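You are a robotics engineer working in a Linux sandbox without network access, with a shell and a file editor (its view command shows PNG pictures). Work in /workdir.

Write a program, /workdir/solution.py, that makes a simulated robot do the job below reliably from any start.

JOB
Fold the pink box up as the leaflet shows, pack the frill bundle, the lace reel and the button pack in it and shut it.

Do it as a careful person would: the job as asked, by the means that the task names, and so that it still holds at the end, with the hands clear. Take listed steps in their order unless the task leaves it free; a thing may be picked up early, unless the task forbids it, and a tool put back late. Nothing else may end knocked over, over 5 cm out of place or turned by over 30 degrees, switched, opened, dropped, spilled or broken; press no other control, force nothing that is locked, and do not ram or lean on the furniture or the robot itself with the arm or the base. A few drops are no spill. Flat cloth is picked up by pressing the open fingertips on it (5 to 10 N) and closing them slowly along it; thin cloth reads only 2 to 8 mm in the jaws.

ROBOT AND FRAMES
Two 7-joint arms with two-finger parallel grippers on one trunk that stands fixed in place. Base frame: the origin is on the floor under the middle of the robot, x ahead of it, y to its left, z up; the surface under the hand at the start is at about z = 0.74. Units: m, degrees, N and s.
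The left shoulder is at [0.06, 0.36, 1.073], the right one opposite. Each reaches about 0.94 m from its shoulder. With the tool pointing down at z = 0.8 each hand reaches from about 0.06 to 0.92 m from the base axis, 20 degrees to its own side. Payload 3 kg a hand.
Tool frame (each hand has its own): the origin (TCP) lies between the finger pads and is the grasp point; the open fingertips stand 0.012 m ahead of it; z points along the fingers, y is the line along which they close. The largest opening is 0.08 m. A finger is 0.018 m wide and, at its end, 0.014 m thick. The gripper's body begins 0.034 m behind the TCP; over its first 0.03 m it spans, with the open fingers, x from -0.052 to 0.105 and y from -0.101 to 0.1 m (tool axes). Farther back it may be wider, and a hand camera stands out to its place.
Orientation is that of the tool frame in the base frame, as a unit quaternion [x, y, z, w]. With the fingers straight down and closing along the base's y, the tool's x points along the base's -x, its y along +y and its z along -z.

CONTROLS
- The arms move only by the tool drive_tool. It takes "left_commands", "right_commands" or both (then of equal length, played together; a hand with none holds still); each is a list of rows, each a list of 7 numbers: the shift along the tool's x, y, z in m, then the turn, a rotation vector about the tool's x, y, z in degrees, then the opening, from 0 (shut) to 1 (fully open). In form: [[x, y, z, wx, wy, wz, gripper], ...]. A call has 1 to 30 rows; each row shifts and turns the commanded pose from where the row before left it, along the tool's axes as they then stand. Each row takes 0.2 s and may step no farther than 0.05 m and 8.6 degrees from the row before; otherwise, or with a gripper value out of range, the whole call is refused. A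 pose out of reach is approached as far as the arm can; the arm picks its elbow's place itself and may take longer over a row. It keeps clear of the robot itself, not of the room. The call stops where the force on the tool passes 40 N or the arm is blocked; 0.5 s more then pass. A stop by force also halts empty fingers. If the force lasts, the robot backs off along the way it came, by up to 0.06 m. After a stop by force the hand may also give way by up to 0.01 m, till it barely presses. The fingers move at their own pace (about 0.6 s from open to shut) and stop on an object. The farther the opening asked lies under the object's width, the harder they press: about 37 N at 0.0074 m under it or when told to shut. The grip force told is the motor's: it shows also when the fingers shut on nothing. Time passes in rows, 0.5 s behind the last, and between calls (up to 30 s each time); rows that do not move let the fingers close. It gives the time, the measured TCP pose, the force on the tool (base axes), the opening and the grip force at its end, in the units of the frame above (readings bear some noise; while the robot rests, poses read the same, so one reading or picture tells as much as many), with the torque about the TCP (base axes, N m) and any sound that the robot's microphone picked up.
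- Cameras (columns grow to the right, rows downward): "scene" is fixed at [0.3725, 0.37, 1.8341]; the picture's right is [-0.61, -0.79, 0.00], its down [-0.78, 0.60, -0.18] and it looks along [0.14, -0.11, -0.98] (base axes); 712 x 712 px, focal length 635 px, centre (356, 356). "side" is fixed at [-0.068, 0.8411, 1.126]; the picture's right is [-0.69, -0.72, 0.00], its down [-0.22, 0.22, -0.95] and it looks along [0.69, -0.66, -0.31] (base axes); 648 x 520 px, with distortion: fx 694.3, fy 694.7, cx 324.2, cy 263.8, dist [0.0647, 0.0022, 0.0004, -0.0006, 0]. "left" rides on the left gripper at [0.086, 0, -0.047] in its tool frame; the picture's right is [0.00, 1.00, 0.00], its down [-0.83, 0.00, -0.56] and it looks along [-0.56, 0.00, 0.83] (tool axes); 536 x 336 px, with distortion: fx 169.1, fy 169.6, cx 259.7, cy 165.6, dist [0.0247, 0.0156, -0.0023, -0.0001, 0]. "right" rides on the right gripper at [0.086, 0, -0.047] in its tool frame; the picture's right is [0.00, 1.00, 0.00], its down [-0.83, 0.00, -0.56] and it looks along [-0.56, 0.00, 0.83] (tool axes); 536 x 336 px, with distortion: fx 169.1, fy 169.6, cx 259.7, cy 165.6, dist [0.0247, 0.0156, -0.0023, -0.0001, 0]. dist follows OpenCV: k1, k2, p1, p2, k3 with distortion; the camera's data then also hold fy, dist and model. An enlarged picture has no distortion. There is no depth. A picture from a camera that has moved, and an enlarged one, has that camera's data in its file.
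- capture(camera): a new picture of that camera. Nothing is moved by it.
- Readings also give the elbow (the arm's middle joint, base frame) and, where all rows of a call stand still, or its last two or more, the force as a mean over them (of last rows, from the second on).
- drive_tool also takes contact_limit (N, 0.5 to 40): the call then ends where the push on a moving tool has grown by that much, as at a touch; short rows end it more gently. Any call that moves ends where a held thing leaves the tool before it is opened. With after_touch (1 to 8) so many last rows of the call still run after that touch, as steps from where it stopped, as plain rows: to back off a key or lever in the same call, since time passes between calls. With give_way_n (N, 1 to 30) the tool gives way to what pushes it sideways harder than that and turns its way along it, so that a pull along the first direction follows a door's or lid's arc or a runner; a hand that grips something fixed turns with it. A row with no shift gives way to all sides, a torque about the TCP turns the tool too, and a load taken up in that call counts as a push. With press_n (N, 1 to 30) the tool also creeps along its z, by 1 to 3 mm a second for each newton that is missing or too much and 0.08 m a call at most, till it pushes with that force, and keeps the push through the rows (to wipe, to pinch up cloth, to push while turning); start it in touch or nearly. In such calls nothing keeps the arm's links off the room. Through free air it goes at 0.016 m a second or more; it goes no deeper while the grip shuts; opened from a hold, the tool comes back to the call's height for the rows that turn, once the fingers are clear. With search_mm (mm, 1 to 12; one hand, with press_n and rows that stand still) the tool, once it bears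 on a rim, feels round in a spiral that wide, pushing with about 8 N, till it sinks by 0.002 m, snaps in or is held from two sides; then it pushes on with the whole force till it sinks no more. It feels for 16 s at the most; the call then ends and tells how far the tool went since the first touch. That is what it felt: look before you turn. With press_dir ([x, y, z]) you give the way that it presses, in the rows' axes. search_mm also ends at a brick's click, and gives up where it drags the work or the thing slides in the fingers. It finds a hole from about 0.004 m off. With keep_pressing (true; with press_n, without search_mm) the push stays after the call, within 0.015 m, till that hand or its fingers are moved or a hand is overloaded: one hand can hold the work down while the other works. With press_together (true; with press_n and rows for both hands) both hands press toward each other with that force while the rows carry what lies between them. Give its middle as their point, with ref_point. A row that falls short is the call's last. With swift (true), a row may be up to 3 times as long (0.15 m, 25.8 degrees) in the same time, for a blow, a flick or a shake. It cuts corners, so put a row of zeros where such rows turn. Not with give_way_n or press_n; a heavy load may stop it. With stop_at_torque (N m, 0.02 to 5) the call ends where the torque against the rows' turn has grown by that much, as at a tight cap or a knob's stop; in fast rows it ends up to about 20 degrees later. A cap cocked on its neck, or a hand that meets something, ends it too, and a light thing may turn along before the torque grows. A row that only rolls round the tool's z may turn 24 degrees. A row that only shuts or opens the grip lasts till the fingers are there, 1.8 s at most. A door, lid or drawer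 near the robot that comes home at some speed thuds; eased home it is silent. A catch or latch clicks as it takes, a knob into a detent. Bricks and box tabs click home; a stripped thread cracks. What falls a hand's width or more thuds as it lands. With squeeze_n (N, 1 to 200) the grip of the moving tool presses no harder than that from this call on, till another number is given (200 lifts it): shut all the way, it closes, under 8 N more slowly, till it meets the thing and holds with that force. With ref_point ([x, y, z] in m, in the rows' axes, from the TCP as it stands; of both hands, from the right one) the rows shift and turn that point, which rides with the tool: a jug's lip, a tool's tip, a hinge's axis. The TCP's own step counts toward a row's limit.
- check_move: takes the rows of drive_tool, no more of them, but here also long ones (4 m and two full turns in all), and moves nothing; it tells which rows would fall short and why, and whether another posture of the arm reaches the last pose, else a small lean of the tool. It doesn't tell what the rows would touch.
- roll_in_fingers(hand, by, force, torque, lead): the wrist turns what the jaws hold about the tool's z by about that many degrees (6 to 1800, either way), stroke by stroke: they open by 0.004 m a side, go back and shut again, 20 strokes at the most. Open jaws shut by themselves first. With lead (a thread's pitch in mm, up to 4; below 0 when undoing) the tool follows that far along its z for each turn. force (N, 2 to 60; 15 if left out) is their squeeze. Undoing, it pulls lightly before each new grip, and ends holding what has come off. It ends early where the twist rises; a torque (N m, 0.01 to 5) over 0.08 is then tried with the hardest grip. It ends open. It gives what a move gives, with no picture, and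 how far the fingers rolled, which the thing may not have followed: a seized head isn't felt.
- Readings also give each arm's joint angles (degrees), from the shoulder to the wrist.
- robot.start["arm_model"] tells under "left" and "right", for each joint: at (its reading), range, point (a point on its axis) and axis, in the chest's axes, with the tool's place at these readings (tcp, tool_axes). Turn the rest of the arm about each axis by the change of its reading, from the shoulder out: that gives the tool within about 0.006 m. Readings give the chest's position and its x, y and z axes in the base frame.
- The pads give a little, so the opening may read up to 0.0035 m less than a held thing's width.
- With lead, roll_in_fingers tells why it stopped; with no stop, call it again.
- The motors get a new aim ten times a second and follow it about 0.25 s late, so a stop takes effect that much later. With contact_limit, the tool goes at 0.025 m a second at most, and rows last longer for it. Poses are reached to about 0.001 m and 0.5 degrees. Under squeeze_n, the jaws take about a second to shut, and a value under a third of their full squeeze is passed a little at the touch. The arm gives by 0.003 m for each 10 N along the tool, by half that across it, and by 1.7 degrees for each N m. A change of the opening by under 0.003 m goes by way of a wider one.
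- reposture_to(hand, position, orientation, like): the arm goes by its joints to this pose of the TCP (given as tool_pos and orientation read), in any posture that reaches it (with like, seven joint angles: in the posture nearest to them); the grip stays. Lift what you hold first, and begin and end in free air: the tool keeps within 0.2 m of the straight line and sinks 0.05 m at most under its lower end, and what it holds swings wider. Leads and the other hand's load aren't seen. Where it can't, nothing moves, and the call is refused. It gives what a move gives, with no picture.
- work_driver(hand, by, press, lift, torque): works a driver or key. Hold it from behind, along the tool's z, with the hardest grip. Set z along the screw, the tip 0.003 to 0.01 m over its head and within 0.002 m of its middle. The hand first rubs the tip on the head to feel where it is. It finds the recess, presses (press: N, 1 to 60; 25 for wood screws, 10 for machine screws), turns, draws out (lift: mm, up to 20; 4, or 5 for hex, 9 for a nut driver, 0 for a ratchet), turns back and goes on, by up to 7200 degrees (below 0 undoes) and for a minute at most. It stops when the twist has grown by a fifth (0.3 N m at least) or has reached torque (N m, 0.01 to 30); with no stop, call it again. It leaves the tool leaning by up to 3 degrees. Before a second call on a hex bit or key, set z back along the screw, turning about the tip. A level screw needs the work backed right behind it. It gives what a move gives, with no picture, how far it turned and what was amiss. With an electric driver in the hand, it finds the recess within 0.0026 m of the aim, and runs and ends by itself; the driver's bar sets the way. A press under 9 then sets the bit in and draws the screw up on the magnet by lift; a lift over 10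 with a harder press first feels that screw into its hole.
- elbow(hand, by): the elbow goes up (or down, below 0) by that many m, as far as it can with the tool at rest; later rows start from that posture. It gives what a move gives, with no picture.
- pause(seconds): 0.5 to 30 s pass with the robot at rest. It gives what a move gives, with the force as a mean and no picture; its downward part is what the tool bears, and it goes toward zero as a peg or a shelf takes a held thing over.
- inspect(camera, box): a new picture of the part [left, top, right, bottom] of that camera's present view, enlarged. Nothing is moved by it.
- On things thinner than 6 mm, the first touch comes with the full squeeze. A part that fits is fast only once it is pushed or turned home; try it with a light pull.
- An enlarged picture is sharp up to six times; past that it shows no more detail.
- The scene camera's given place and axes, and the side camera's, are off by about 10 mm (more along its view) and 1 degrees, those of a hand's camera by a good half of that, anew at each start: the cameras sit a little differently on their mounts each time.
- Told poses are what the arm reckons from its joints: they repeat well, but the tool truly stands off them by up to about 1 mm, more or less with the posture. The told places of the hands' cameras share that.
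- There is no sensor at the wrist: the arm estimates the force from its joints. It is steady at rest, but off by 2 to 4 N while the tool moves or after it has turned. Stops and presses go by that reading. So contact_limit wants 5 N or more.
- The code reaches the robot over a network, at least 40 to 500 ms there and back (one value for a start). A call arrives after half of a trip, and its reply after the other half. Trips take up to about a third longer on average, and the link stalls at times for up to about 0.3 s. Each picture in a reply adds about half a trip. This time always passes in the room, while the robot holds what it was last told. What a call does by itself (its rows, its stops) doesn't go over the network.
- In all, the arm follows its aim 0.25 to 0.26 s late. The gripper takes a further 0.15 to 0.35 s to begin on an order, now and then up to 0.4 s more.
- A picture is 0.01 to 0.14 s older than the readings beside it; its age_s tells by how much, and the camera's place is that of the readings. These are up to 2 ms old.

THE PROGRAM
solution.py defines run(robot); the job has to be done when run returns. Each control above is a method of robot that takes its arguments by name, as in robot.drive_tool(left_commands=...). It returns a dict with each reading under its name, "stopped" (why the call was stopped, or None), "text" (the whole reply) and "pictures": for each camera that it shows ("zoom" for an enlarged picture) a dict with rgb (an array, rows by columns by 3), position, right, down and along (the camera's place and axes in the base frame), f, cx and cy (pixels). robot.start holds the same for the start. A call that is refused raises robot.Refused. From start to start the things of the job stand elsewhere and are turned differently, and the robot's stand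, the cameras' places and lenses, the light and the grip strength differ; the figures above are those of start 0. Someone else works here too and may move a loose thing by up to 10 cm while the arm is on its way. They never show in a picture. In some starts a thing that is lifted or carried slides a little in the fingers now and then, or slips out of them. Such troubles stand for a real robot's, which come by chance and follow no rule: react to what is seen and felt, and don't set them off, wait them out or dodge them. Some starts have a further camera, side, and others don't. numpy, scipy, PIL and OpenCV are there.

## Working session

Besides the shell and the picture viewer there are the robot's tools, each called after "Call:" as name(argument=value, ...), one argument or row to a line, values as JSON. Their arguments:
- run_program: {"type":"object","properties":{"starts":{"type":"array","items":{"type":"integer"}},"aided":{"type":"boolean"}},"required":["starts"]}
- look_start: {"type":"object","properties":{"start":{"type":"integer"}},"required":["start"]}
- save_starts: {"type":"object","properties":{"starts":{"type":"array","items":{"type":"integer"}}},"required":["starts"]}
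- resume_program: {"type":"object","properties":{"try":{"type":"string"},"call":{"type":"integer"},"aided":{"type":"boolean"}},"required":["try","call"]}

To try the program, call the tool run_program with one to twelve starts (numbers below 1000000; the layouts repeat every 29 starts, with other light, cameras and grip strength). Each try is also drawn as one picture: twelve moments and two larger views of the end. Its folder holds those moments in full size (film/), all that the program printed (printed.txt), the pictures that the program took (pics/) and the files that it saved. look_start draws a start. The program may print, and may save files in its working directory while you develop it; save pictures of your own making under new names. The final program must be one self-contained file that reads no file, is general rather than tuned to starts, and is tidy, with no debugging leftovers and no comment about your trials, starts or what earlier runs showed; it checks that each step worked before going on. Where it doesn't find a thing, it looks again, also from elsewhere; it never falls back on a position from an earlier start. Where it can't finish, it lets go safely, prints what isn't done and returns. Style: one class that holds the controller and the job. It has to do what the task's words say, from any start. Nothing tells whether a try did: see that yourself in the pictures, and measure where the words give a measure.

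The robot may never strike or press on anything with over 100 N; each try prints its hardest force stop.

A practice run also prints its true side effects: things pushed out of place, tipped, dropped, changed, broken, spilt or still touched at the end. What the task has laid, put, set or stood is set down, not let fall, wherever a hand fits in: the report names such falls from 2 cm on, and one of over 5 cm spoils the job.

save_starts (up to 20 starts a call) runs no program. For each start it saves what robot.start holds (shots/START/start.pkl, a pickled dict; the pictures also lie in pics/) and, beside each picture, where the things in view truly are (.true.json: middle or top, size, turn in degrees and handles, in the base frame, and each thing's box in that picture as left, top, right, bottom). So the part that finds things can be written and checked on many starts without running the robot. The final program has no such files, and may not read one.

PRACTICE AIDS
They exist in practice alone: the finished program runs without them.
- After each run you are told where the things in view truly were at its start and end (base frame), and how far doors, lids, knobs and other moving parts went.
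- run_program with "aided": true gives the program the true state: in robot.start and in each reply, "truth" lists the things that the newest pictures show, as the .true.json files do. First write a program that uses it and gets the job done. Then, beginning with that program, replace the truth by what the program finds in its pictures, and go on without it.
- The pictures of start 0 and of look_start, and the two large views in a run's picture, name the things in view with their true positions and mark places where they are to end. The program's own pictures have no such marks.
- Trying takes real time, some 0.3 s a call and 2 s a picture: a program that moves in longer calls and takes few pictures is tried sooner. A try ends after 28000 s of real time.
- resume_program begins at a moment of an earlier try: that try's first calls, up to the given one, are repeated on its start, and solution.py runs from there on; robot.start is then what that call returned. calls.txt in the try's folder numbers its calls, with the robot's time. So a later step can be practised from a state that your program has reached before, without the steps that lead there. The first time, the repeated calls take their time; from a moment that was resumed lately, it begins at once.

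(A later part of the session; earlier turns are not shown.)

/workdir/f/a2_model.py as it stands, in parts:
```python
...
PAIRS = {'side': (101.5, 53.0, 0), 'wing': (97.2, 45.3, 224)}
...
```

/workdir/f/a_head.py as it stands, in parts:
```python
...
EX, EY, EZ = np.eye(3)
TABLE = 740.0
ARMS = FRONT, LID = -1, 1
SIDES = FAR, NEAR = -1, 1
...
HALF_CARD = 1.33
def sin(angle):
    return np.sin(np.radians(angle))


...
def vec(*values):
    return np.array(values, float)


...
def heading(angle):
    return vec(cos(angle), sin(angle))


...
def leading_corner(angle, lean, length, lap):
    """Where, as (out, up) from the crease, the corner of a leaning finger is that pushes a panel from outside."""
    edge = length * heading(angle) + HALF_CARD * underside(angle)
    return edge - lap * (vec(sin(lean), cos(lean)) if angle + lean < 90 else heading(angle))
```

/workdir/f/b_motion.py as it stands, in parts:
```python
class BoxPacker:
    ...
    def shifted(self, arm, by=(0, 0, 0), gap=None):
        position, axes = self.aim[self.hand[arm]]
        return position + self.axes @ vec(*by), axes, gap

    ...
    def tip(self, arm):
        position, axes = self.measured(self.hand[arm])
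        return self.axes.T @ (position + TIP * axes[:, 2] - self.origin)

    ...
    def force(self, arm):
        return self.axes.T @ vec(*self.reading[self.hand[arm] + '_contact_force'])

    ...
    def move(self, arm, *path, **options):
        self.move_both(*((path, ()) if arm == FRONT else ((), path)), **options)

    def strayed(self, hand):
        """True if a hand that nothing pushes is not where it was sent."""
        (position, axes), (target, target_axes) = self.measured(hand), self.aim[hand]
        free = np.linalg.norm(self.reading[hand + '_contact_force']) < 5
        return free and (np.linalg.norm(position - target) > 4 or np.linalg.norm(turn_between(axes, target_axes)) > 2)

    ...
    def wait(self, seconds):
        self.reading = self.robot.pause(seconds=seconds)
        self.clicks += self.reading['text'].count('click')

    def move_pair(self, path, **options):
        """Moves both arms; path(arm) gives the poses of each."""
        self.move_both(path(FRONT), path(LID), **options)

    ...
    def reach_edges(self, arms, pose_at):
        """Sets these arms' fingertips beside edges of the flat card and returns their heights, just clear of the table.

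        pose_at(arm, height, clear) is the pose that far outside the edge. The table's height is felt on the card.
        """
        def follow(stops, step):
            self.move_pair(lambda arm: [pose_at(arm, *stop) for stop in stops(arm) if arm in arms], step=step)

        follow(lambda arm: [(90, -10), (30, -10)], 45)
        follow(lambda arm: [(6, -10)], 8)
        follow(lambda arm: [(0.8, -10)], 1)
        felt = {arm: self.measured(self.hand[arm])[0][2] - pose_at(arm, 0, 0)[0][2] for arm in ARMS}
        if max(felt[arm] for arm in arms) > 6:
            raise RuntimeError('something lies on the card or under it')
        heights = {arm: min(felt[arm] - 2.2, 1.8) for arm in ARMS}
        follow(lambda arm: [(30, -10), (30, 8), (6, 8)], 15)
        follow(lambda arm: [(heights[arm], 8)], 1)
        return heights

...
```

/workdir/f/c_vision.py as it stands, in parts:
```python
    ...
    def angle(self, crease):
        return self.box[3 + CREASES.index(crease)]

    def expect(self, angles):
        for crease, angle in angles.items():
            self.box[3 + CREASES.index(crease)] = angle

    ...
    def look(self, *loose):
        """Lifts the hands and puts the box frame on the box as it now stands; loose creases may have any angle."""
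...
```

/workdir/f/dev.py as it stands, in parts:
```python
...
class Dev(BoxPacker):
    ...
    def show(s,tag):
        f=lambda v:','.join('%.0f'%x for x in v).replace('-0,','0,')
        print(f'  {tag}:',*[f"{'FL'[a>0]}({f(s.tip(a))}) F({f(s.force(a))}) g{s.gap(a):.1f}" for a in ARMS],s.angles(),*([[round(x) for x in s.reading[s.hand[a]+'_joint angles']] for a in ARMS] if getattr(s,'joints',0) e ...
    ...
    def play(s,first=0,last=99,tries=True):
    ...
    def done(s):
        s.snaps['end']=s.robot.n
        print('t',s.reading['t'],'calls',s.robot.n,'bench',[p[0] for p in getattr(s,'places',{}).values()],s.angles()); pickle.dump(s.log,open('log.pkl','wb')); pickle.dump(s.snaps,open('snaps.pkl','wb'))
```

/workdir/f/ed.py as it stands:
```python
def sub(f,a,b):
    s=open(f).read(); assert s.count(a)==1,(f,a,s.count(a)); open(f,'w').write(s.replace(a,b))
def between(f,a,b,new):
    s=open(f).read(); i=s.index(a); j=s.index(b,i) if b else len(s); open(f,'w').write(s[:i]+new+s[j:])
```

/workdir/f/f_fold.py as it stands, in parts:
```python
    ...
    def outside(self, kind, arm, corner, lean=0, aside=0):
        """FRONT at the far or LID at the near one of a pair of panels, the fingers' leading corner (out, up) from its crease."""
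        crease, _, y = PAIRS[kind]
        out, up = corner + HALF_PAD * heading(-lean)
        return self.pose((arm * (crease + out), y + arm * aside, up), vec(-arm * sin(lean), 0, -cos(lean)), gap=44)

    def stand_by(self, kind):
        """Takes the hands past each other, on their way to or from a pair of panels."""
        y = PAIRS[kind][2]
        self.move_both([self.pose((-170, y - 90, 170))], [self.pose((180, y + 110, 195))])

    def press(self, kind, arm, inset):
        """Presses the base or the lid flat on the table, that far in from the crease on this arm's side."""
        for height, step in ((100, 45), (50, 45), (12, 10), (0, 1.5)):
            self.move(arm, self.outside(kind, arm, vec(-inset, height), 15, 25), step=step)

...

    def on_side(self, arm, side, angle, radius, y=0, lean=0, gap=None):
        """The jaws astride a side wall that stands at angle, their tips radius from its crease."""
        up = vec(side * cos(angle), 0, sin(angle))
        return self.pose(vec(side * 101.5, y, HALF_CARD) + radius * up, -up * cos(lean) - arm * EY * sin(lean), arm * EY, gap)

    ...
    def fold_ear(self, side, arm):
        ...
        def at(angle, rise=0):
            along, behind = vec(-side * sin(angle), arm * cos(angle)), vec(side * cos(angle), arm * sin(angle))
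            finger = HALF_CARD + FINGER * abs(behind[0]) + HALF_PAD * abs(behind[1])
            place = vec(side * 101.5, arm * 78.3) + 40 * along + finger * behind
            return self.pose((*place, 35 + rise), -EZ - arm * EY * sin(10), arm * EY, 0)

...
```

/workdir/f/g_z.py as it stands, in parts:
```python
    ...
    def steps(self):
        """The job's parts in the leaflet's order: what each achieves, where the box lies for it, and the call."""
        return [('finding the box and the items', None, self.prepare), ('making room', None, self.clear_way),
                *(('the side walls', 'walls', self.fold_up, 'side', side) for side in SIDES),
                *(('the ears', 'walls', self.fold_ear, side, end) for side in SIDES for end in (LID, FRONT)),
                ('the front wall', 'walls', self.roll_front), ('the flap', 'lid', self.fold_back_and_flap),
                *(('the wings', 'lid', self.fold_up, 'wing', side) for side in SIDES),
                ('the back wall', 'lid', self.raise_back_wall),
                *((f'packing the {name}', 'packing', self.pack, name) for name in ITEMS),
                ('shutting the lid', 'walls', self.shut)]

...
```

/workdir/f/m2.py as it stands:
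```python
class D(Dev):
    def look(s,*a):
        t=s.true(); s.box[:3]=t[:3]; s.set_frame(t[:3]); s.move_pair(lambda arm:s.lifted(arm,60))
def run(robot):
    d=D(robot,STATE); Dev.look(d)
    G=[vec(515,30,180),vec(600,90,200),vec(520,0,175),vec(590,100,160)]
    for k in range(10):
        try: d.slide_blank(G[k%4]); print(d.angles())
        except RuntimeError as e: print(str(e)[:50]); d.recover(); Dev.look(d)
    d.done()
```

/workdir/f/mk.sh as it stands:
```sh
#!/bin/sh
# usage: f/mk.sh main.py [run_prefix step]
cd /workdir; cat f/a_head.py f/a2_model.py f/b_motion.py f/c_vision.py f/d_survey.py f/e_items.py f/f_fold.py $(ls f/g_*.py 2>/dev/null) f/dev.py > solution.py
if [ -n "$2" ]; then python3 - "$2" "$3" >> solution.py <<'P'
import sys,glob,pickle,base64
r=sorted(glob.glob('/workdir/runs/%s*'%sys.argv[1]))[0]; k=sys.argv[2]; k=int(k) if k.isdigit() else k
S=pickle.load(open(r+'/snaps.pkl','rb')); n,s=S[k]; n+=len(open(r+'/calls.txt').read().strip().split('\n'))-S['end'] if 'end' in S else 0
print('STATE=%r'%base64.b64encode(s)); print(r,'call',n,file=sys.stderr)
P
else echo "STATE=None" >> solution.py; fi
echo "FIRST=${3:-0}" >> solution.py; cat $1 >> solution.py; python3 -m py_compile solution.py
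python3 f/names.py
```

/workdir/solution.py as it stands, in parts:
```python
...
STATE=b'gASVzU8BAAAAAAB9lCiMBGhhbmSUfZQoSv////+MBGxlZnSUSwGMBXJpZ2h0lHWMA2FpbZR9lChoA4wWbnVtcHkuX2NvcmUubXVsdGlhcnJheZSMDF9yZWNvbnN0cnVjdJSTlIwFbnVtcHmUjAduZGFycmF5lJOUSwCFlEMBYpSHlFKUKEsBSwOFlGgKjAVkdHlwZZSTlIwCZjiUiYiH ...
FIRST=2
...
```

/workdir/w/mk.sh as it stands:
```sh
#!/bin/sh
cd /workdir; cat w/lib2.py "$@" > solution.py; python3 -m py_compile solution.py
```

Call:
resume_program(
  try="072_start2",
  call=31,
  aided=true,
)

```text
start 2: the program crashed; ended at 55 s after 3 calls; force stops 0; side effects: none; picture: runs/084_start2/film.png
truly, at the start (base frame, m): pink box middle [0.623, 0.076, 0.741], turned -167.0 degrees; frill bundle middle [0.584, 0.382, 0.75], turned -86.0 degrees; pink box inside top [0.623, 0.074, 0.743], turned -167.0 degrees; lace reel middle [0.452, -0.215, 0.75], turned 50.0 degrees; button pack middle [0.633, -0.432, 0.75], turned -31.0 degrees; pink box right lid wing middle [0.558, -0.16, 0.741], turned to 0.0 degrees (shut 90.0, open 0.0); pink box right back ear middle [0.523, -0.058, 0.741], turned to 0.0 degrees (shut 90.0, open 0.0); pink box lid middle [0.672, -0.13, 0.741], turned to 0.0 degrees (shut 90.0, open 0.0); pink box lid flap middle [0.694, -0.226, 0.741], turned to 0.0 degrees (shut 90.0, open 0.0); pink box back wall middle [0.648, -0.03, 0.741], turned to -0.0 degrees (shut 90.0, open 0.0); pink box inner wall middle [0.584, 0.239, 0.741], turned to -0.0 degrees (shut 90.0, open 0.0); pink box wall top middle [0.591, 0.21, 0.741], turned to -0.0 degrees (shut 90.0, open 0.0); pink box right side middle [0.498, 0.046, 0.741], turned to 0.0 degrees (shut 90.0, open 0.0); pink box front wall middle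 [0.598, 0.181, 0.741], turned to -0.0 degrees (shut 90.0, open 0.0); pink box right front ear middle [0.474, 0.151, 0.741], turned to -0.0 degrees (shut 90.0, open 0.0); pink box left front ear middle [0.723, 0.21, 0.741], turned to -0.0 degrees (shut 90.0, open 0.0)
truly, at the end (base frame, m): pink box middle [0.623, 0.076, 0.741], turned -167.0 degrees; frill bundle middle [0.584, 0.382, 0.75], turned -86.0 degrees; pink box inside top [0.623, 0.074, 0.743], turned -167.0 degrees; lace reel middle [0.501, -0.38, 0.75], turned 50.0 degrees; button pack middle [0.633, -0.432, 0.75], turned -31.0 degrees; pink box inner wall middle [0.584, 0.239, 0.741], turned to -0.0 degrees (shut 90.0, open 0.0); pink box lid flap middle [0.694, -0.226, 0.741], turned to 0.0 degrees (shut 90.0, open 0.0); pink box lid middle [0.672, -0.13, 0.741], turned to 0.0 degrees (shut 90.0, open 0.0); pink box wall top middle [0.591, 0.21, 0.741], turned to -0.0 degrees (shut 90.0, open 0.0); pink box front wall middle [0.598, 0.181, 0.741], turned to -0.0 degrees (shut 90.0, open 0.0); pink box right lid wing middle [0.558, -0.16, 0.741], turned to 0.0 degrees (shut 90.0, open 0.0); pink box left lid wing middle [0.787, -0.106, 0.741], turned to 0.0 degrees (shut 90.0, open 0.0); pink box right front ear middle [0.474, 0.151, 0.741], turned to -0.0 degrees (shut 90.0, open 0.0); pink box back wall middle [0.648, -0.03, 0.741], turned to -0.0 degrees (shut 90.0, open 0.0); pink box left front ear middle [0.723, 0.21, 0.741], turned to -0.0 degrees (shut 90.0, open 0.0); pink box right back ear middle [0.523, -0.058, 0.741], turned to 0.0 degrees (shut 90.0, open 0.0)
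truly, parts that move: pink box right lid wing turns from 90 (shut) to 0 (open) degrees: 0 at the start, 0 to 0 on the way, 0 at the end; pink box right back ear turns from 90 (shut) to 0 (open) degrees: 0 at the start, 0 to 0 on the way, 0 at the end; pink box lid turns from 90 (shut) to 0 (open) degrees: 0 at the start, 0 to 0 on the way, 0 at the end; pink box lid flap turns from 90 (shut) to 0 (open) degrees: 0 at the start, 0 to 0 on the way, 0 at the end; pink box back wall turns from 90 (shut) to 0 (open) degrees: -0 at the start, -0 to -0 on the way, -0 at the end; pink box inner wall turns from 90 (shut) to 0 (open) degrees: -0 at the start, -0 to -0 on the way, -0 at the end; pink box wall top turns from 90 (shut) to 0 (open) degrees: -0 at the start, -0 to -0 on the way, -0 at the end; pink box right side turns from 90 (shut) to 0 (open) degrees: 0 at the start, 0 to 0 on the way, 0 at the end
Traceback (most recent call last):
  File "solution.py", line 1356, in run
    try: d.slide_blank(G[k%4]); print(d.angles())
         ~~~~~~~~~~~~~^^^^^^^^
  File "solution.py", line 856, in slide_blank
    self.look()
    ~~~~~~~~~^^
  File "solution.py", line 1351, in look
    t=s.true(); s.box[:3]=t[:3]; s.set_frame(t[:3]); s.move_pair(lambda arm:s.lifted(arm,60))
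                                                     ~~~~~~~~~~~^^^^^^^^^^^^^^^^^^^^^^^^^^^^^
  File "solution.py", line 269, in move_pair
    self.move_both(path(FRONT), path(LID), **options)
    ~~~~~~~~~~~~~~^^^^^^^^^^^^^^^^^^^^^^^^^^^^^^^^^^^
  File "solution.py", line 1319, in move_both
    try: super().move_both(front,lid,**kw)
         ~~~~~~~~~~~~~~~~~^^^^^^^^^^^^^^^^
  File "solution.py", line 225, in move_both
    length = max(map(len, paths.values())) + still
             ~~~^^^^^^^^^^^^^^^^^^^^^^^^^^
ValueError: max() iterable argument is empty
```

```bash
cd /workdir/f; sed -i 's/length = max(map(len, paths.values())) + still/length = max((len(poses) + still for poses in paths.values()), default=0)/' b_motion.py; ./mk.sh f/m2.py 072_start2 2
```

```text
/workdir/runs/072_start2 call 31
```

Call:
resume_program(
  try="072_start2",
  call=31,
  aided=true,
)

```text
start 2: the program ran to its end; ended at 270 s after 102 calls; force stops 0; side effects: none; picture: runs/085_start2/film.png
truly, at the start (base frame, m): pink box middle [0.623, 0.076, 0.741], turned -167.0 degrees; frill bundle middle [0.584, 0.382, 0.75], turned -86.0 degrees; pink box inside top [0.623, 0.074, 0.743], turned -167.0 degrees; lace reel middle [0.452, -0.215, 0.75], turned 50.0 degrees; button pack middle [0.633, -0.432, 0.75], turned -31.0 degrees; pink box right lid wing middle [0.558, -0.16, 0.741], turned to 0.0 degrees (shut 90.0, open 0.0); pink box right back ear middle [0.523, -0.058, 0.741], turned to 0.0 degrees (shut 90.0, open 0.0); pink box lid middle [0.672, -0.13, 0.741], turned to 0.0 degrees (shut 90.0, open 0.0); pink box lid flap middle [0.694, -0.226, 0.741], turned to 0.0 degrees (shut 90.0, open 0.0); pink box back wall middle [0.648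, -0.03, 0.741], turned to -0.0 degrees (shut 90.0, open 0.0); pink box inner wall middle [0.584, 0.239, 0.741], turned to -0.0 degrees (shut 90.0, open 0.0); pink box wall top middle [0.591, 0.21, 0.741], turned to -0.0 degrees (shut 90.0, open 0.0); pink box right side middle [0.498, 0.046, 0.741], turned to 0.0 degrees (shut 90.0, open 0.0); pink box front wall middle [0.598, 0.181, 0.741], turned to -0.0 degrees (shut 90.0, open 0.0); pink box right front ear middle [0.474, 0.151, 0.741], turned to -0.0 degrees (shut 90.0, open 0.0); pink box left front ear middle [0.723, 0.21, 0.741], turned to -0.0 degrees (shut 90.0, open 0.0)
truly, at the end (base frame, m): pink box middle [0.599, 0.091, 0.742], turned -160.0 degrees; frill bundle middle [0.584, 0.382, 0.75], turned -86.0 degrees; pink box inside top [0.6, 0.09, 0.743], turned -160.0 degrees; lace reel middle [0.459, -0.464, 0.75], turned 50.0 degrees; button pack middle [0.633, -0.432, 0.75], turned -31.0 degrees; pink box lid flap middle [0.705, -0.2, 0.742], turned to 0.3 degrees (shut 90.0, open 0.0); pink box inner wall middle [0.541, 0.249, 0.744], turned to 1.3 degrees (shut 90.0, open 0.0); pink box wall top middle [0.552, 0.221, 0.742], turned to 1.2 degrees (shut 90.0, open 0.0); pink box front wall middle [0.562, 0.193, 0.742], turned to 0.8 degrees (shut 90.0, open 0.0); pink box lid middle [0.671, -0.107, 0.741], turned to 0.0 degrees (shut 90.0, open 0.0); pink box right front ear middle [0.442, 0.149, 0.742], turned to 0.1 degrees (shut 90.0, open 0.0); pink box left front ear middle [0.682, 0.236, 0.742], turned to 0.1 degrees (shut 90.0, open 0.0); pink box right lid wing middle [0.562, -0.15, 0.741], turned to 0.0 degrees (shut 90.0, open 0.0); pink box left lid wing middle [0.783, -0.07, 0.742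], turned to 0.0 degrees (shut 90.0, open 0.0); pink box back wall middle [0.636, -0.01, 0.742], turned to -0.0 degrees (shut 90.0, open 0.0); pink box right side middle [0.479, 0.047, 0.742], turned to 0.2 degrees (shut 90.0, open 0.0)
truly, parts that move: pink box right lid wing turns from 90 (shut) to 0 (open) degrees: 0 at the start, 0 to 0 on the way, 0 at the end; pink box right back ear turns from 90 (shut) to 0 (open) degrees: 0 at the start, 0 to 0 on the way, 0 at the end; pink box lid turns from 90 (shut) to 0 (open) degrees: 0 at the start, 0 to 2 on the way, 0 at the end; pink box lid flap turns from 90 (shut) to 0 (open) degrees: 0 at the start, 0 to 0.4 on the way, 0.3 at the end; pink box back wall turns from 90 (shut) to 0 (open) degrees: -0 at the start, -0.1 to 0.4 on the way, -0 at the end; pink box inner wall turns from 90 (shut) to 0 (open) degrees: -0 at the start, -0 to 1.9 on the way, 1.3 at the end; pink box wall top turns from 90 (shut) to 0 (open) degrees: -0 at the start, -0 to 2.1 on the way, 1.2 at the end; pink box right side turns from 90 (shut) to 0 (open) degrees: 0 at the start, 0 to 0.2 on the way, 0.2 at the end
 |0,-1 y0 t0
 |1,-1 y-0 t0
 |0,-1 y0 t0
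 |-1,-0 y-0 t0
 |0,-1 y0 t0
 |1,-1 y-0 t0
 |0,-1 y0 t0
 |1,-1 y-0 t0
 |0,0 y0 t0
 |1,-1 y0 t0
t 269.7 calls 102 bench [np.float64(515.0), np.float64(515.0), np.float64(515.0)]  |1,-1 y0 t0
```

```bash
cd /workdir/f; cat > e.py <<'E'
from ed import *
sub('b_motion.py','follow(lambda arm: [(90, -10), (30, -10)], 45)','follow(lambda arm: [(20, -10)], 45)')
sub('b_motion.py','[(30, -10), (30, 8), (6, 8)], 15)','[(18, -10), (18, 8), (6, 8)], 15)')
sub('f_fold.py','''        self.look()
        heights = self.reach_edges(ARMS, at)''','''        self.look()
        self.move_pair(lambda arm: [at(arm, 90, -10)])
        heights = self.reach_edges(ARMS, at)''')
between('f_fold.py','    def press(','    def on_side(','''    def press(self, kind, arm):
        """Presses the base or the lid flat on the table, near the crease on this arm's side."""
        for height, step in ((100, 45), (50, 45), (12, 10), (-1, 1.5)):
            self.move(arm, self.outside(kind, arm, vec(-45, height), 15, 25), step=step)

    def leave_panel(self, kind, arm, expected, least):
        """Takes the hands off a side wall or wing and checks the angle at which it stays."""
        self.move_pair(lambda each: [self.shifted(each, (each * 6, 0, 12)), self.shifted(each, (each * 15, 0, 100))], step=20)
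        self.stand_by(kind)
        self.expect({(kind, arm): expected})
        self.look(*((kind, side) for side in SIDES))
        if self.angle((kind, arm)) < least:
            raise RuntimeError(f'a {kind} did not stay up')

    def lift_edge(self, kind, arm):
        """Lifts a flat side wall or wing by its edge; the second stroke gets under what the first has left raised."""
        def at(angle, radius, rise=0):
            return self.outside(kind, arm, radius * heading(angle) + (0, rise), np.interp(angle, (15, 55), (0, 15)))

        width = PAIRS[kind][1]
        if self.angle((kind, arm)) > 22:
            return
        self.stand_by(kind)
        self.move(arm, at(0, width - 10, 90), at(0, width - 10, 20))
        self.press(kind, -arm)
        lowest = self.reach_edges([arm], lambda _, height, clear: at(0, width + clear, height))[arm]
        for height in (lowest, lowest + 1.5):
            self.move(arm, at(0, width + 8, height), step=3)
            self.move(arm, at(0, width - 8, height), step=1.5)
            self.show('squeezed')
            self.move(arm, *(at(angle, width - 8, height) for angle in range(8, 65, 8)), still=6)
            self.show('stroke')
            self.move(arm, at(52, width - 2), at(40, width + 4), at(28, width + 12), at(10, width + 12), step=15)
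        self.leave_panel(kind, arm, 30, 18)

    def fold_up(self, kind, arm):
        """Bends a lifted side wall or wing so far that it springs back upright, the far one of a pair first.

        The other hand presses the box down, or stops it at the foot of the panel that is up already.
        """
        def at(angle, clear=0, rise=0):
            lean = np.interp(angle, (60, 135), (0, 25))
            corner = leading_corner(angle, lean, PAIRS[kind][1], 14) + (clear, HALF_CARD + rise)
            return self.outside(kind, arm, corner, lean)

        self.stand_by(kind)
        self.move(arm, at(25, 18, 80), at(25, 18, 10))
        if arm == FAR:
            self.press(kind, NEAR)
        else:
            self.move(FAR, *(self.outside(kind, FAR, corner, 20) for corner in ((28, 100), (28, 25))))
            self.move(FAR, *(self.outside(kind, FAR, corner, 20) for corner in ((12, 9), (2, 9))), step=5)
        self.move(arm, at(25, 14), *map(at, np.linspace(28, 154, 22)), step=8)
        self.wait(6)
        self.show('bent')
        self.move(arm, *map(at, np.linspace(144, 64, 9)), step=12)
        self.leave_panel(kind, arm, 88, 76)

''')
sub('g_z.py',"*(('the side walls', 'walls', self.fold_up, 'side', side) for side in SIDES),","*(('the side walls', 'walls', step, 'side', side) for step in raising for side in SIDES),")
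sub('g_z.py',"*(('the wings', 'lid', self.fold_up, 'wing', side) for side in SIDES),","*(('the wings', 'lid', step, 'wing', side) for step in raising for side in SIDES),")
sub('g_z.py',"        return [('finding","        raising = self.lift_edge, self.fold_up\n        return [('finding")
sub('f_fold.py',"-EZ - arm * EY * sin(10), arm * EY, 0)","-EZ - arm * EY * sin(14), arm * EY, 0)")
E
python3 e.py; cat > m2.py <<'E'
def run(robot):
    d=Dev(robot,STATE); d.play(2,6,tries=False)
E
./mk.sh f/m2.py 072_start2 2
```

```text
/workdir/runs/072_start2 call 31
```

Call:
resume_program(
  try="072_start2",
  call=31,
  aided=true,
)

```text
start 2: the program ran to its end; ended at 86 s after 19 calls; force stops 0; side effects: none; picture: runs/086_start2/film.png
truly, at the start (base frame, m): pink box middle [0.623, 0.076, 0.741], turned -167.0 degrees; frill bundle middle [0.584, 0.382, 0.75], turned -86.0 degrees; pink box inside top [0.623, 0.074, 0.743], turned -167.0 degrees; lace reel middle [0.452, -0.215, 0.75], turned 50.0 degrees; button pack middle [0.633, -0.432, 0.75], turned -31.0 degrees; pink box right lid wing middle [0.558, -0.16, 0.741], turned to 0.0 degrees (shut 90.0, open 0.0); pink box right back ear middle [0.523, -0.058, 0.741], turned to 0.0 degrees (shut 90.0, open 0.0); pink box lid middle [0.672, -0.13, 0.741], turned to 0.0 degrees (shut 90.0, open 0.0); pink box lid flap middle [0.694, -0.226, 0.741], turned to 0.0 degrees (shut 90.0, open 0.0); pink box back wall middle [0.648, -0.03, 0.741], turned to -0.0 degrees (shut 90.0, open 0.0); pink box inner wall middle [0.584, 0.239, 0.741], turned to -0.0 degrees (shut 90.0, open 0.0); pink box wall top middle [0.591, 0.21, 0.741], turned to -0.0 degrees (shut 90.0, open 0.0);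 pink box right side middle [0.498, 0.046, 0.741], turned to 0.0 degrees (shut 90.0, open 0.0); pink box front wall middle [0.598, 0.181, 0.741], turned to -0.0 degrees (shut 90.0, open 0.0); pink box right front ear middle [0.474, 0.151, 0.741], turned to -0.0 degrees (shut 90.0, open 0.0); pink box left front ear middle [0.723, 0.21, 0.741], turned to -0.0 degrees (shut 90.0, open 0.0)
truly, at the end (base frame, m): pink box middle [0.516, 0.031, 0.742], turned 180.0 degrees; frill bundle middle [0.584, 0.382, 0.75], turned -86.0 degrees; pink box inside top [0.516, 0.029, 0.743], turned 180.0 degrees; lace reel middle [0.501, -0.38, 0.75], turned 50.0 degrees; button pack middle [0.633, -0.432, 0.75], turned -31.0 degrees; pink box left side middle [0.644, 0.03, 0.742], turned to 0.1 degrees (shut 90.0, open 0.0); pink box left back ear middle [0.644, -0.077, 0.742], turned to 0.1 degrees (shut 90.0, open 0.0); pink box left front ear middle [0.644, 0.138, 0.742], turned to 0.0 degrees (shut 90.0, open 0.0); pink box right side middle [0.388, 0.031, 0.742], turned to 0.1 degrees (shut 90.0, open 0.0); pink box right back ear middle [0.388, -0.076, 0.742], turned to 0.0 degrees (shut 90.0, open 0.0); pink box back wall middle [0.516, -0.078, 0.742], turned to -0.0 degrees (shut 90.0, open 0.0); pink box front wall middle [0.516, 0.139, 0.742], turned to 0.9 degrees (shut 90.0, open 0.0); pink box right front ear middle [0.388, 0.139, 0.742], turned to 0.0 degrees (shut 90.0, open 0.0); pink box wall top middle [0.517, 0.169, 0.742], turned to 1.2 degrees (shut 90.0, open 0.0); pink box right lid wing middle [0.398, -0.184, 0.742], turned to 0.0 degrees (shut 90.0, open 0.0); pink box left lid wing middle [0.633, -0.184, 0.742], turned to 0.0 degrees (shut 90.0, open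 0.0)
truly, parts that move: pink box right lid wing turns from 90 (shut) to 0 (open) degrees: 0 at the start, 0 to 0 on the way, 0 at the end; pink box right back ear turns from 90 (shut) to 0 (open) degrees: 0 at the start, 0 to 0 on the way, 0 at the end; pink box lid turns from 90 (shut) to 0 (open) degrees: 0 at the start, 0 to 1.6 on the way, -0 at the end; pink box lid flap turns from 90 (shut) to 0 (open) degrees: 0 at the start, 0 to 0.4 on the way, 0.4 at the end; pink box back wall turns from 90 (shut) to 0 (open) degrees: -0 at the start, -0 to 0.4 on the way, -0 at the end; pink box inner wall turns from 90 (shut) to 0 (open) degrees: -0 at the start, -0 to 1.8 on the way, 1.3 at the end; pink box wall top turns from 90 (shut) to 0 (open) degrees: -0 at the start, -0 to 2 on the way, 1.2 at the end; pink box right side turns from 90 (shut) to 0 (open) degrees: 0 at the start, 0 to 0.1 on the way, 0.1 at the end
2;   STOP 19: F(-153,0,20) F(0,-1,-0) g44.0 L(85,39,113) F(-4,-1,2) g43.7  |-1,-1 y0 t0
    ['right hand out of reach, approached as far as the arm can: row 4 (row 4: the arm would meet the other arm; short by 0.027 m and 2.0 degrees)']
FAILED a pose is out of reach
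t 85.8 calls 19 bench [np.float64(515.0), np.float64(515.0), np.float64(515.0)]  |-1,-1 y0 t0
```

```bash
cd /workdir/f; cat > e.py <<'E'
from ed import *
sub('f_fold.py','''        self.move(arm, at(0, width - 10, 90), at(0, width - 10, 20))
        self.press(kind, -arm)
''','''        for each in (NEAR, FAR):
            if each == arm:
                self.move(arm, at(0, width - 10, 90), at(0, width - 10, 20))
            else:
                self.press(kind, each)
''')
sub('f_fold.py','''        self.move(arm, at(25, 18, 80), at(25, 18, 10))
        if arm == FAR:
            self.press(kind, NEAR)
        else:
''','''        if arm == FAR:
            self.press(kind, NEAR)
        self.move(arm, at(25, 18, 80), at(25, 18, 10))
        if arm == NEAR:
''')
E
python3 e.py; ./mk.sh f/m2.py 072_start2 2
```

```text
/workdir/runs/072_start2 call 31
```

Call:
resume_program(
  try="072_start2",
  call=31,
  aided=true,
)

```text
start 2: the program ran to its end; ended at 174 s after 64 calls; force stops 0; side effects: none; picture: runs/087_start2/film.png
truly, at the start (base frame, m): pink box middle [0.623, 0.076, 0.741], turned -167.0 degrees; frill bundle middle [0.584, 0.382, 0.75], turned -86.0 degrees; pink box inside top [0.623, 0.074, 0.743], turned -167.0 degrees; lace reel middle [0.452, -0.215, 0.75], turned 50.0 degrees; button pack middle [0.633, -0.432, 0.75], turned -31.0 degrees; pink box right lid wing middle [0.558, -0.16, 0.741], turned to 0.0 degrees (shut 90.0, open 0.0); pink box right back ear middle [0.523, -0.058, 0.741], turned to 0.0 degrees (shut 90.0, open 0.0); pink box lid middle [0.672, -0.13, 0.741], turned to 0.0 degrees (shut 90.0, open 0.0); pink box lid flap middle [0.694, -0.226, 0.741], turned to 0.0 degrees (shut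 90.0, open 0.0); pink box back wall middle [0.648, -0.03, 0.741], turned to -0.0 degrees (shut 90.0, open 0.0); pink box inner wall middle [0.584, 0.239, 0.741], turned to -0.0 degrees (shut 90.0, open 0.0); pink box wall top middle [0.591, 0.21, 0.741], turned to -0.0 degrees (shut 90.0, open 0.0); pink box right side middle [0.498, 0.046, 0.741], turned to 0.0 degrees (shut 90.0, open 0.0); pink box front wall middle [0.598, 0.181, 0.741], turned to -0.0 degrees (shut 90.0, open 0.0); pink box right front ear middle [0.474, 0.151, 0.741], turned to -0.0 degrees (shut 90.0, open 0.0); pink box left front ear middle [0.723, 0.21, 0.741], turned to -0.0 degrees (shut 90.0, open 0.0)
truly, at the end (base frame, m): pink box middle [0.518, 0.031, 0.742], turned -180.0 degrees; frill bundle middle [0.584, 0.382, 0.75], turned -86.0 degrees; pink box inside top [0.518, 0.03, 0.743], turned -180.0 degrees; lace reel middle [0.501, -0.38, 0.75], turned 50.0 degrees; button pack middle [0.633, -0.432, 0.75], turned -31.0 degrees; pink box inner wall middle [0.517, 0.199, 0.744], turned to 1.2 degrees (shut 90.0, open 0.0); pink box lid middle [0.519, -0.18, 0.742], turned to -0.0 degrees (shut 90.0, open 0.0); pink box wall top middle [0.517, 0.169, 0.742], turned to 1.2 degrees (shut 90.0, open 0.0); pink box lid flap middle [0.519, -0.279, 0.742], turned to 0.2 degrees (shut 90.0, open 0.0); pink box front wall middle [0.517, 0.14, 0.742], turned to 0.6 degrees (shut 90.0, open 0.0); pink box right lid wing middle [0.401, -0.184, 0.742], turned to 0.0 degrees (shut 90.0, open 0.0); pink box left lid wing middle [0.636, -0.183, 0.742], turned to 0.1 degrees (shut 90.0, open 0.0); pink box left front ear middle [0.641, 0.139, 0.756], turned to 0.0 degrees (shut 90.0, open 0.0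); pink box right front ear middle [0.389, 0.138, 0.742], turned to 0.0 degrees (shut 90.0, open 0.0); pink box back wall middle [0.518, -0.077, 0.742], turned to 0.0 degrees (shut 90.0, open 0.0); pink box left back ear middle [0.642, -0.076, 0.756], turned to 0.1 degrees (shut 90.0, open 0.0)
truly, parts that move: pink box right lid wing turns from 90 (shut) to 0 (open) degrees: 0 at the start, 0 to 0 on the way, 0 at the end; pink box right back ear turns from 90 (shut) to 0 (open) degrees: 0 at the start, 0 to 0.1 on the way, 0.1 at the end; pink box lid turns from 90 (shut) to 0 (open) degrees: 0 at the start, -0.1 to 1.7 on the way, -0 at the end; pink box lid flap turns from 90 (shut) to 0 (open) degrees: 0 at the start, 0 to 0.2 on the way, 0.2 at the end; pink box back wall turns from 90 (shut) to 0 (open) degrees: -0 at the start, -0 to 0.3 on the way, 0 at the end; pink box inner wall turns from 90 (shut) to 0 (open) degrees: -0 at the start, -0 to 1.9 on the way, 1.2 at the end; pink box wall top turns from 90 (shut) to 0 (open) degrees: -0 at the start, -0 to 2.1 on the way, 1.2 at the end; pink box right side turns from 90 (shut) to 0 (open) degrees: 0 at the start, -2.1 to 0.3 on the way, -0 at the end
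2;   squeezed: F(-161,-2,4) F(-16,-1,-2) g44.0 L(69,24,5) F(5,2,22) g43.7  |2,-2 y0 t0
  stroke: F(-135,-2,45) F(-10,-5,7) g44.0 L(69,24,5) F(6,2,22) g43.7 sF=59 |2,-2 y0 t0
  squeezed: F(-156,0,4) F(-4,0,0) g44.0 L(69,24,5) F(4,1,21) g43.7 sF=31 |2,-3 y0 t0
  stroke: F(-129,0,41) F(-4,1,-3) g44.0 L(68,24,5) F(4,1,21) g43.7 sF=66 |2,-3 y0 t0
3;   squeezed: F(-67,-24,5) F(2,-3,16) g44.0 L(160,1,1) F(4,0,6) g43.7 sF=33 |-3,1 y0 t0
  stroke: F(-68,-24,5) F(0,-2,16) g44.0 L(132,1,39) F(-3,-2,1) g43.7  |-4,1 y0 t0
  squeezed: F(-68,-24,5) F(0,-2,16) g44.0 L(159,1,2) F(3,-1,2) g43.7  |-4,1 y0 t0
  stroke: F(-68,-24,5) F(0,-2,16) g44.0 L(132,1,41) F(-3,1,1) g43.7  |-5,1 y0 t0
FAILED a side did not stay up
t 173.5 calls 64 bench [np.float64(515.0), np.float64(515.0), np.float64(515.0)]  |-1,-1 y-0 t0
```

```bash
cd /workdir/f; cat > m2.py <<'E'
class D(Dev):
    def move_both(s,f,l,**o):
        super().move_both(f,l,**o)
        if getattr(s,'on',0) and s.tip(LID)[2]<19:
            T=s.robot.T['pink box right side']; print(s.robot.n,s.tip(LID),s.force(LID),T['now'],np.multiply(T['centre'],1000),np.multiply(T['pivot'],1000),s.robot.T['pink box']['tilt'])
def run(robot):
    s=D(robot,STATE); s.on=1; kind,arm='side',NEAR; width=53
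    def at(angle, radius, rise=0):
        return s.outside(kind, arm, radius * heading(angle) + (0, rise), np.interp(angle, (15, 55), (0, 15)))
    s.stand_by(kind); s.move(arm, at(0, width - 10, 90), at(0, width - 10, 20)); s.press(kind,FAR)
    h=s.reach_edges([arm], lambda _, height, clear: at(0, width + clear, height))[arm]; print(h)
    for c in (2,-1,-4,-8): s.move(arm, at(0, width + c, h), step=1.5)
    s.robot.inspect(camera='right',box=[160,130,360,255])
    for a in (2,4,8,16): s.move(arm, at(a, width - 8, h))
    s.done()
E
./mk.sh f/m2.py 087_start2 3
```

```text
/workdir/runs/087_start2 call 71
```

Call:
resume_program(
  try="087_start2",
  call=71,
  aided=true,
)

```text
start 2: the program ran to its end; ended at 157 s after 20 calls; force stops 0; side effects: box is still touched; box right side is still touched; picture: runs/088_start2/film.png
truly, at the start (base frame, m): pink box middle [0.623, 0.076, 0.741], turned -167.0 degrees; frill bundle middle [0.584, 0.382, 0.75], turned -86.0 degrees; pink box inside top [0.623, 0.074, 0.743], turned -167.0 degrees; lace reel middle [0.452, -0.215, 0.75], turned 50.0 degrees; button pack middle [0.633, -0.432, 0.75], turned -31.0 degrees; pink box right lid wing middle [0.558, -0.16, 0.741], turned to 0.0 degrees (shut 90.0, open 0.0); pink box right back ear middle [0.523, -0.058, 0.741], turned to 0.0 degrees (shut 90.0, open 0.0); pink box lid middle [0.672, -0.13, 0.741], turned to 0.0 degrees (shut 90.0, open 0.0); pink box lid flap middle [0.694, -0.226, 0.741], turned to 0.0 degrees (shut 90.0, open 0.0); pink box back wall middle [0.648, -0.03, 0.741], turned to -0.0 degrees (shut 90.0, open 0.0); pink box inner wall middle [0.584, 0.239, 0.741], turned to -0.0 degrees (shut 90.0,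 open 0.0); pink box wall top middle [0.591, 0.21, 0.741], turned to -0.0 degrees (shut 90.0, open 0.0); pink box right side middle [0.498, 0.046, 0.741], turned to 0.0 degrees (shut 90.0, open 0.0); pink box front wall middle [0.598, 0.181, 0.741], turned to -0.0 degrees (shut 90.0, open 0.0); pink box right front ear middle [0.474, 0.151, 0.741], turned to -0.0 degrees (shut 90.0, open 0.0); pink box left front ear middle [0.723, 0.21, 0.741], turned to -0.0 degrees (shut 90.0, open 0.0)
truly, at the end (base frame, m): pink box middle [0.52, 0.032, 0.741], turned -180.0 degrees; frill bundle middle [0.584, 0.382, 0.75], turned -86.0 degrees; pink box inside top [0.52, 0.03, 0.743], turned -180.0 degrees; lace reel middle [0.501, -0.38, 0.75], turned 50.0 degrees; button pack middle [0.633, -0.432, 0.75], turned -31.0 degrees; pink box right side middle [0.392, 0.031, 0.747], turned to 11.0 degrees (shut 90.0, open 0.0); pink box left side middle [0.644, 0.033, 0.756], turned to 33.2 degrees (shut 90.0, open 0.0); pink box left front ear middle [0.643, 0.141, 0.756], turned to 0.0 degrees (shut 90.0, open 0.0); pink box front wall middle [0.519, 0.14, 0.742], turned to 0.5 degrees (shut 90.0, open 0.0); pink box right back ear middle [0.393, -0.076, 0.747], turned to 0.1 degrees (shut 90.0, open 0.0); pink box right front ear middle [0.392, 0.139, 0.747], turned to 0.0 degrees (shut 90.0, open 0.0); pink box wall top middle [0.519, 0.17, 0.742], turned to 1.2 degrees (shut 90.0, open 0.0); pink box left back ear middle [0.644, -0.075, 0.756], turned to 0.1 degrees (shut 90.0, open 0.0); pink box back wall middle [0.521, -0.076, 0.741], turned to 0.0 degrees (shut 90.0, open 0.0); pink box inner wall middle [0.519, 0.2, 0.744], turned to 1.2 degrees (shut 90.0, open 0.0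); pink box right lid wing middle [0.404, -0.183, 0.742], turned to 0.0 degrees (shut 90.0, open 0.0)
truly, parts that move: pink box right lid wing turns from 90 (shut) to 0 (open) degrees: 0 at the start, 0 to 0 on the way, 0 at the end; pink box right back ear turns from 90 (shut) to 0 (open) degrees: 0 at the start, 0 to 0.1 on the way, 0.1 at the end; pink box lid turns from 90 (shut) to 0 (open) degrees: 0 at the start, -0.1 to 1.7 on the way, -0 at the end; pink box lid flap turns from 90 (shut) to 0 (open) degrees: 0 at the start, 0 to 0.2 on the way, 0.2 at the end; pink box back wall turns from 90 (shut) to 0 (open) degrees: -0 at the start, -0 to 0.3 on the way, 0 at the end; pink box inner wall turns from 90 (shut) to 0 (open) degrees: -0 at the start, -0 to 1.9 on the way, 1.2 at the end; pink box wall top turns from 90 (shut) to 0 (open) degrees: -0 at the start, -0 to 2.1 on the way, 1.2 at the end; pink box right side turns from 90 (shut) to 0 (open) degrees: 0 at the start, -2 to 11 on the way, 11 at the end
8 [155.2   1.    6.6] [-1.8 -2.3  2.8] 0.3 [386.  32. 742.] [413.  32. 741.] 0
9 [155.7   0.4   2.3] [-1.5 -1.4  6.3] -2.0 [386.  32. 741.] [413.  32. 742.] 0
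10 [173.6   1.1   6.4] [-2.3 -2.   2.9] -0.0 [386.  32. 741.] [413.  32. 742.] 0
11 [174.    0.3   1.4] [-1.5 -2.5  2.8] -0.0 [386.  32. 741.] [413.  32. 742.] 0
0.09999999999995435
12 [167.7   0.8   0.6] [-0.7 -2.   2.4] -0.0 [386.  32. 741.] [413.  32. 742.] 0
13 [164.5   0.7   1.1] [-1.3 -2.2  2.8] -0.0 [387.  32. 741.] [413.  32. 742.] 0
14 [161.7   0.6   0.5] [ 0.7 -2.4  4.4] -0.0 [387.  32. 741.] [413.  32. 742.] 0
15 [160.2   0.8   0.4] [ 5.6 -1.4  4.1] -0.1 [388.  32. 741.] [415.  32. 742.] 0
17 [159.8   0.8   1.5] [ 5.4 -1.8  2. ] 1.2 [389.  31. 742.] [415.  32. 742.] 0
  strayed 18 right [-4.2 -1.1 -0.2] [ 0.1 -0.2  0. ]
18 [159.7   1.    3. ] [ 3.9 -2.5  1.4] 2.7 [389.  31. 743.] [415.  31. 742.] 0
19 [156.5   0.3   6. ] [ 8.9 -2.1  1.4] 5.4 [392.  31. 744.] [418.  31. 742.] 0
20 [155.6  -0.1  11.3] [ 6.4 -2.1  1.7] 11.0 [392.  31. 747.] [418.  31. 742.] 0
t 157.1 calls 20 bench [np.float64(515.0), np.float64(515.0), np.float64(515.0)] sF=33 sN=11 |-7,-0 y0 t0
```

```bash
cd /workdir; grep -H "strayed" runs/*/printed.txt | cut -c1-140 | tail -20
```

```text
runs/056_start9/printed.txt:  strayed 265 left [2.  2.4 5.2] [-0.5  3.   0.2]
runs/056_start9/printed.txt:  strayed 267 left [-2.8  2.1  1.8] [-0.1  2.7 -0. ]
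runs/056_start9/printed.txt:  strayed 286 left [0.5 2.3 4.5] [-0.   2.4  0.3]
runs/056_start9/printed.txt:  strayed 294 right [ 0.1 -0.7 -5. ] [-0.4  0.2  0.1]
runs/056_start9/printed.txt:  strayed 304 left [3.8 3.  6.2] [-0.1  4.2  0. ]
runs/060_start9/printed.txt:3 fold_u;   strayed 83 left [ 4.1  1.9 -0.1] [-0.4 -0.5  1.1]
runs/061_start15/printed.txt:3 fold_u;   strayed 55 right [1.6 0.3 6.1] [0.2 0.3 0.1]
runs/064_start9/printed.txt:3 fold_u;   strayed 122 left [3.1 3.4 0.6] [-0.3 -0.   1.2]
runs/072_start20/printed.txt:  strayed 125 left [-0.5  0.3 -7.3] [ 0.  -0.4  0. ]
runs/072_start20/printed.txt:  strayed 141 left [ 0.5  0.6 -8.3] [0. 0. 0.]
runs/072_start20/printed.txt:  strayed 157 left [-0.9 -0.6 -7.4] [ 0.  -0.1  0. ]
runs/072_start9/printed.txt:  strayed 96 left [-0.4  0.8 -8.2] [-0.  -0.7 -0. ]
runs/072_start9/printed.txt:  strayed 111 left [-0.6  0.2 -7.5] [ 0.1 -0.2  0. ]
runs/072_start9/printed.txt:  strayed 123 left [-1.5 -0.2 -7.9] [ 0.3 -0.2  0.2]
runs/088_start2/printed.txt:  strayed 18 right [-4.2 -1.1 -0.2] [ 0.1 -0.2  0. ]
```

```bash
cd /workdir/f; cat > e.py <<'E'
from ed import *
sub('b_motion.py',"free = np.linalg.norm(self.reading[hand + '_contact_force']) < 5","free = position[2] > TABLE + 85 and np.linalg.norm(self.reading[hand + '_contact_force']) < 6")
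sub('f_fold.py',"(12, 10), (-1, 1.5)):","(12, 10), (-2 if arm == FAR else -1, 1.5)):")
between('f_fold.py','        for height in (lowest, lowest + 1.5):','        self.leave_panel(kind, arm, 30','''        radius = width - (8 if arm == FAR else 12)
        for height in (lowest, lowest + 1.5):
            self.move(arm, at(0, width + 8, height), step=3)
            self.move(arm, at(0, radius, height), step=1.5)
            self.show('squeezed')
            self.move(arm, *(at(angle, radius, height) for angle in (2, 5, *range(8, 65, 7))), still=6)
            self.show('stroke')
            self.move(arm, at(52, width - 2), at(40, width + 4), at(28, width + 12), at(10, width + 12), step=15)
''')
E
python3 e.py; cat > m2.py <<'E'
def run(robot):
    d=Dev(robot,STATE); d.play(FIRST,tries=False)
E
./mk.sh f/m2.py 087_start2 3
```

```text
/workdir/runs/087_start2 call 71
```

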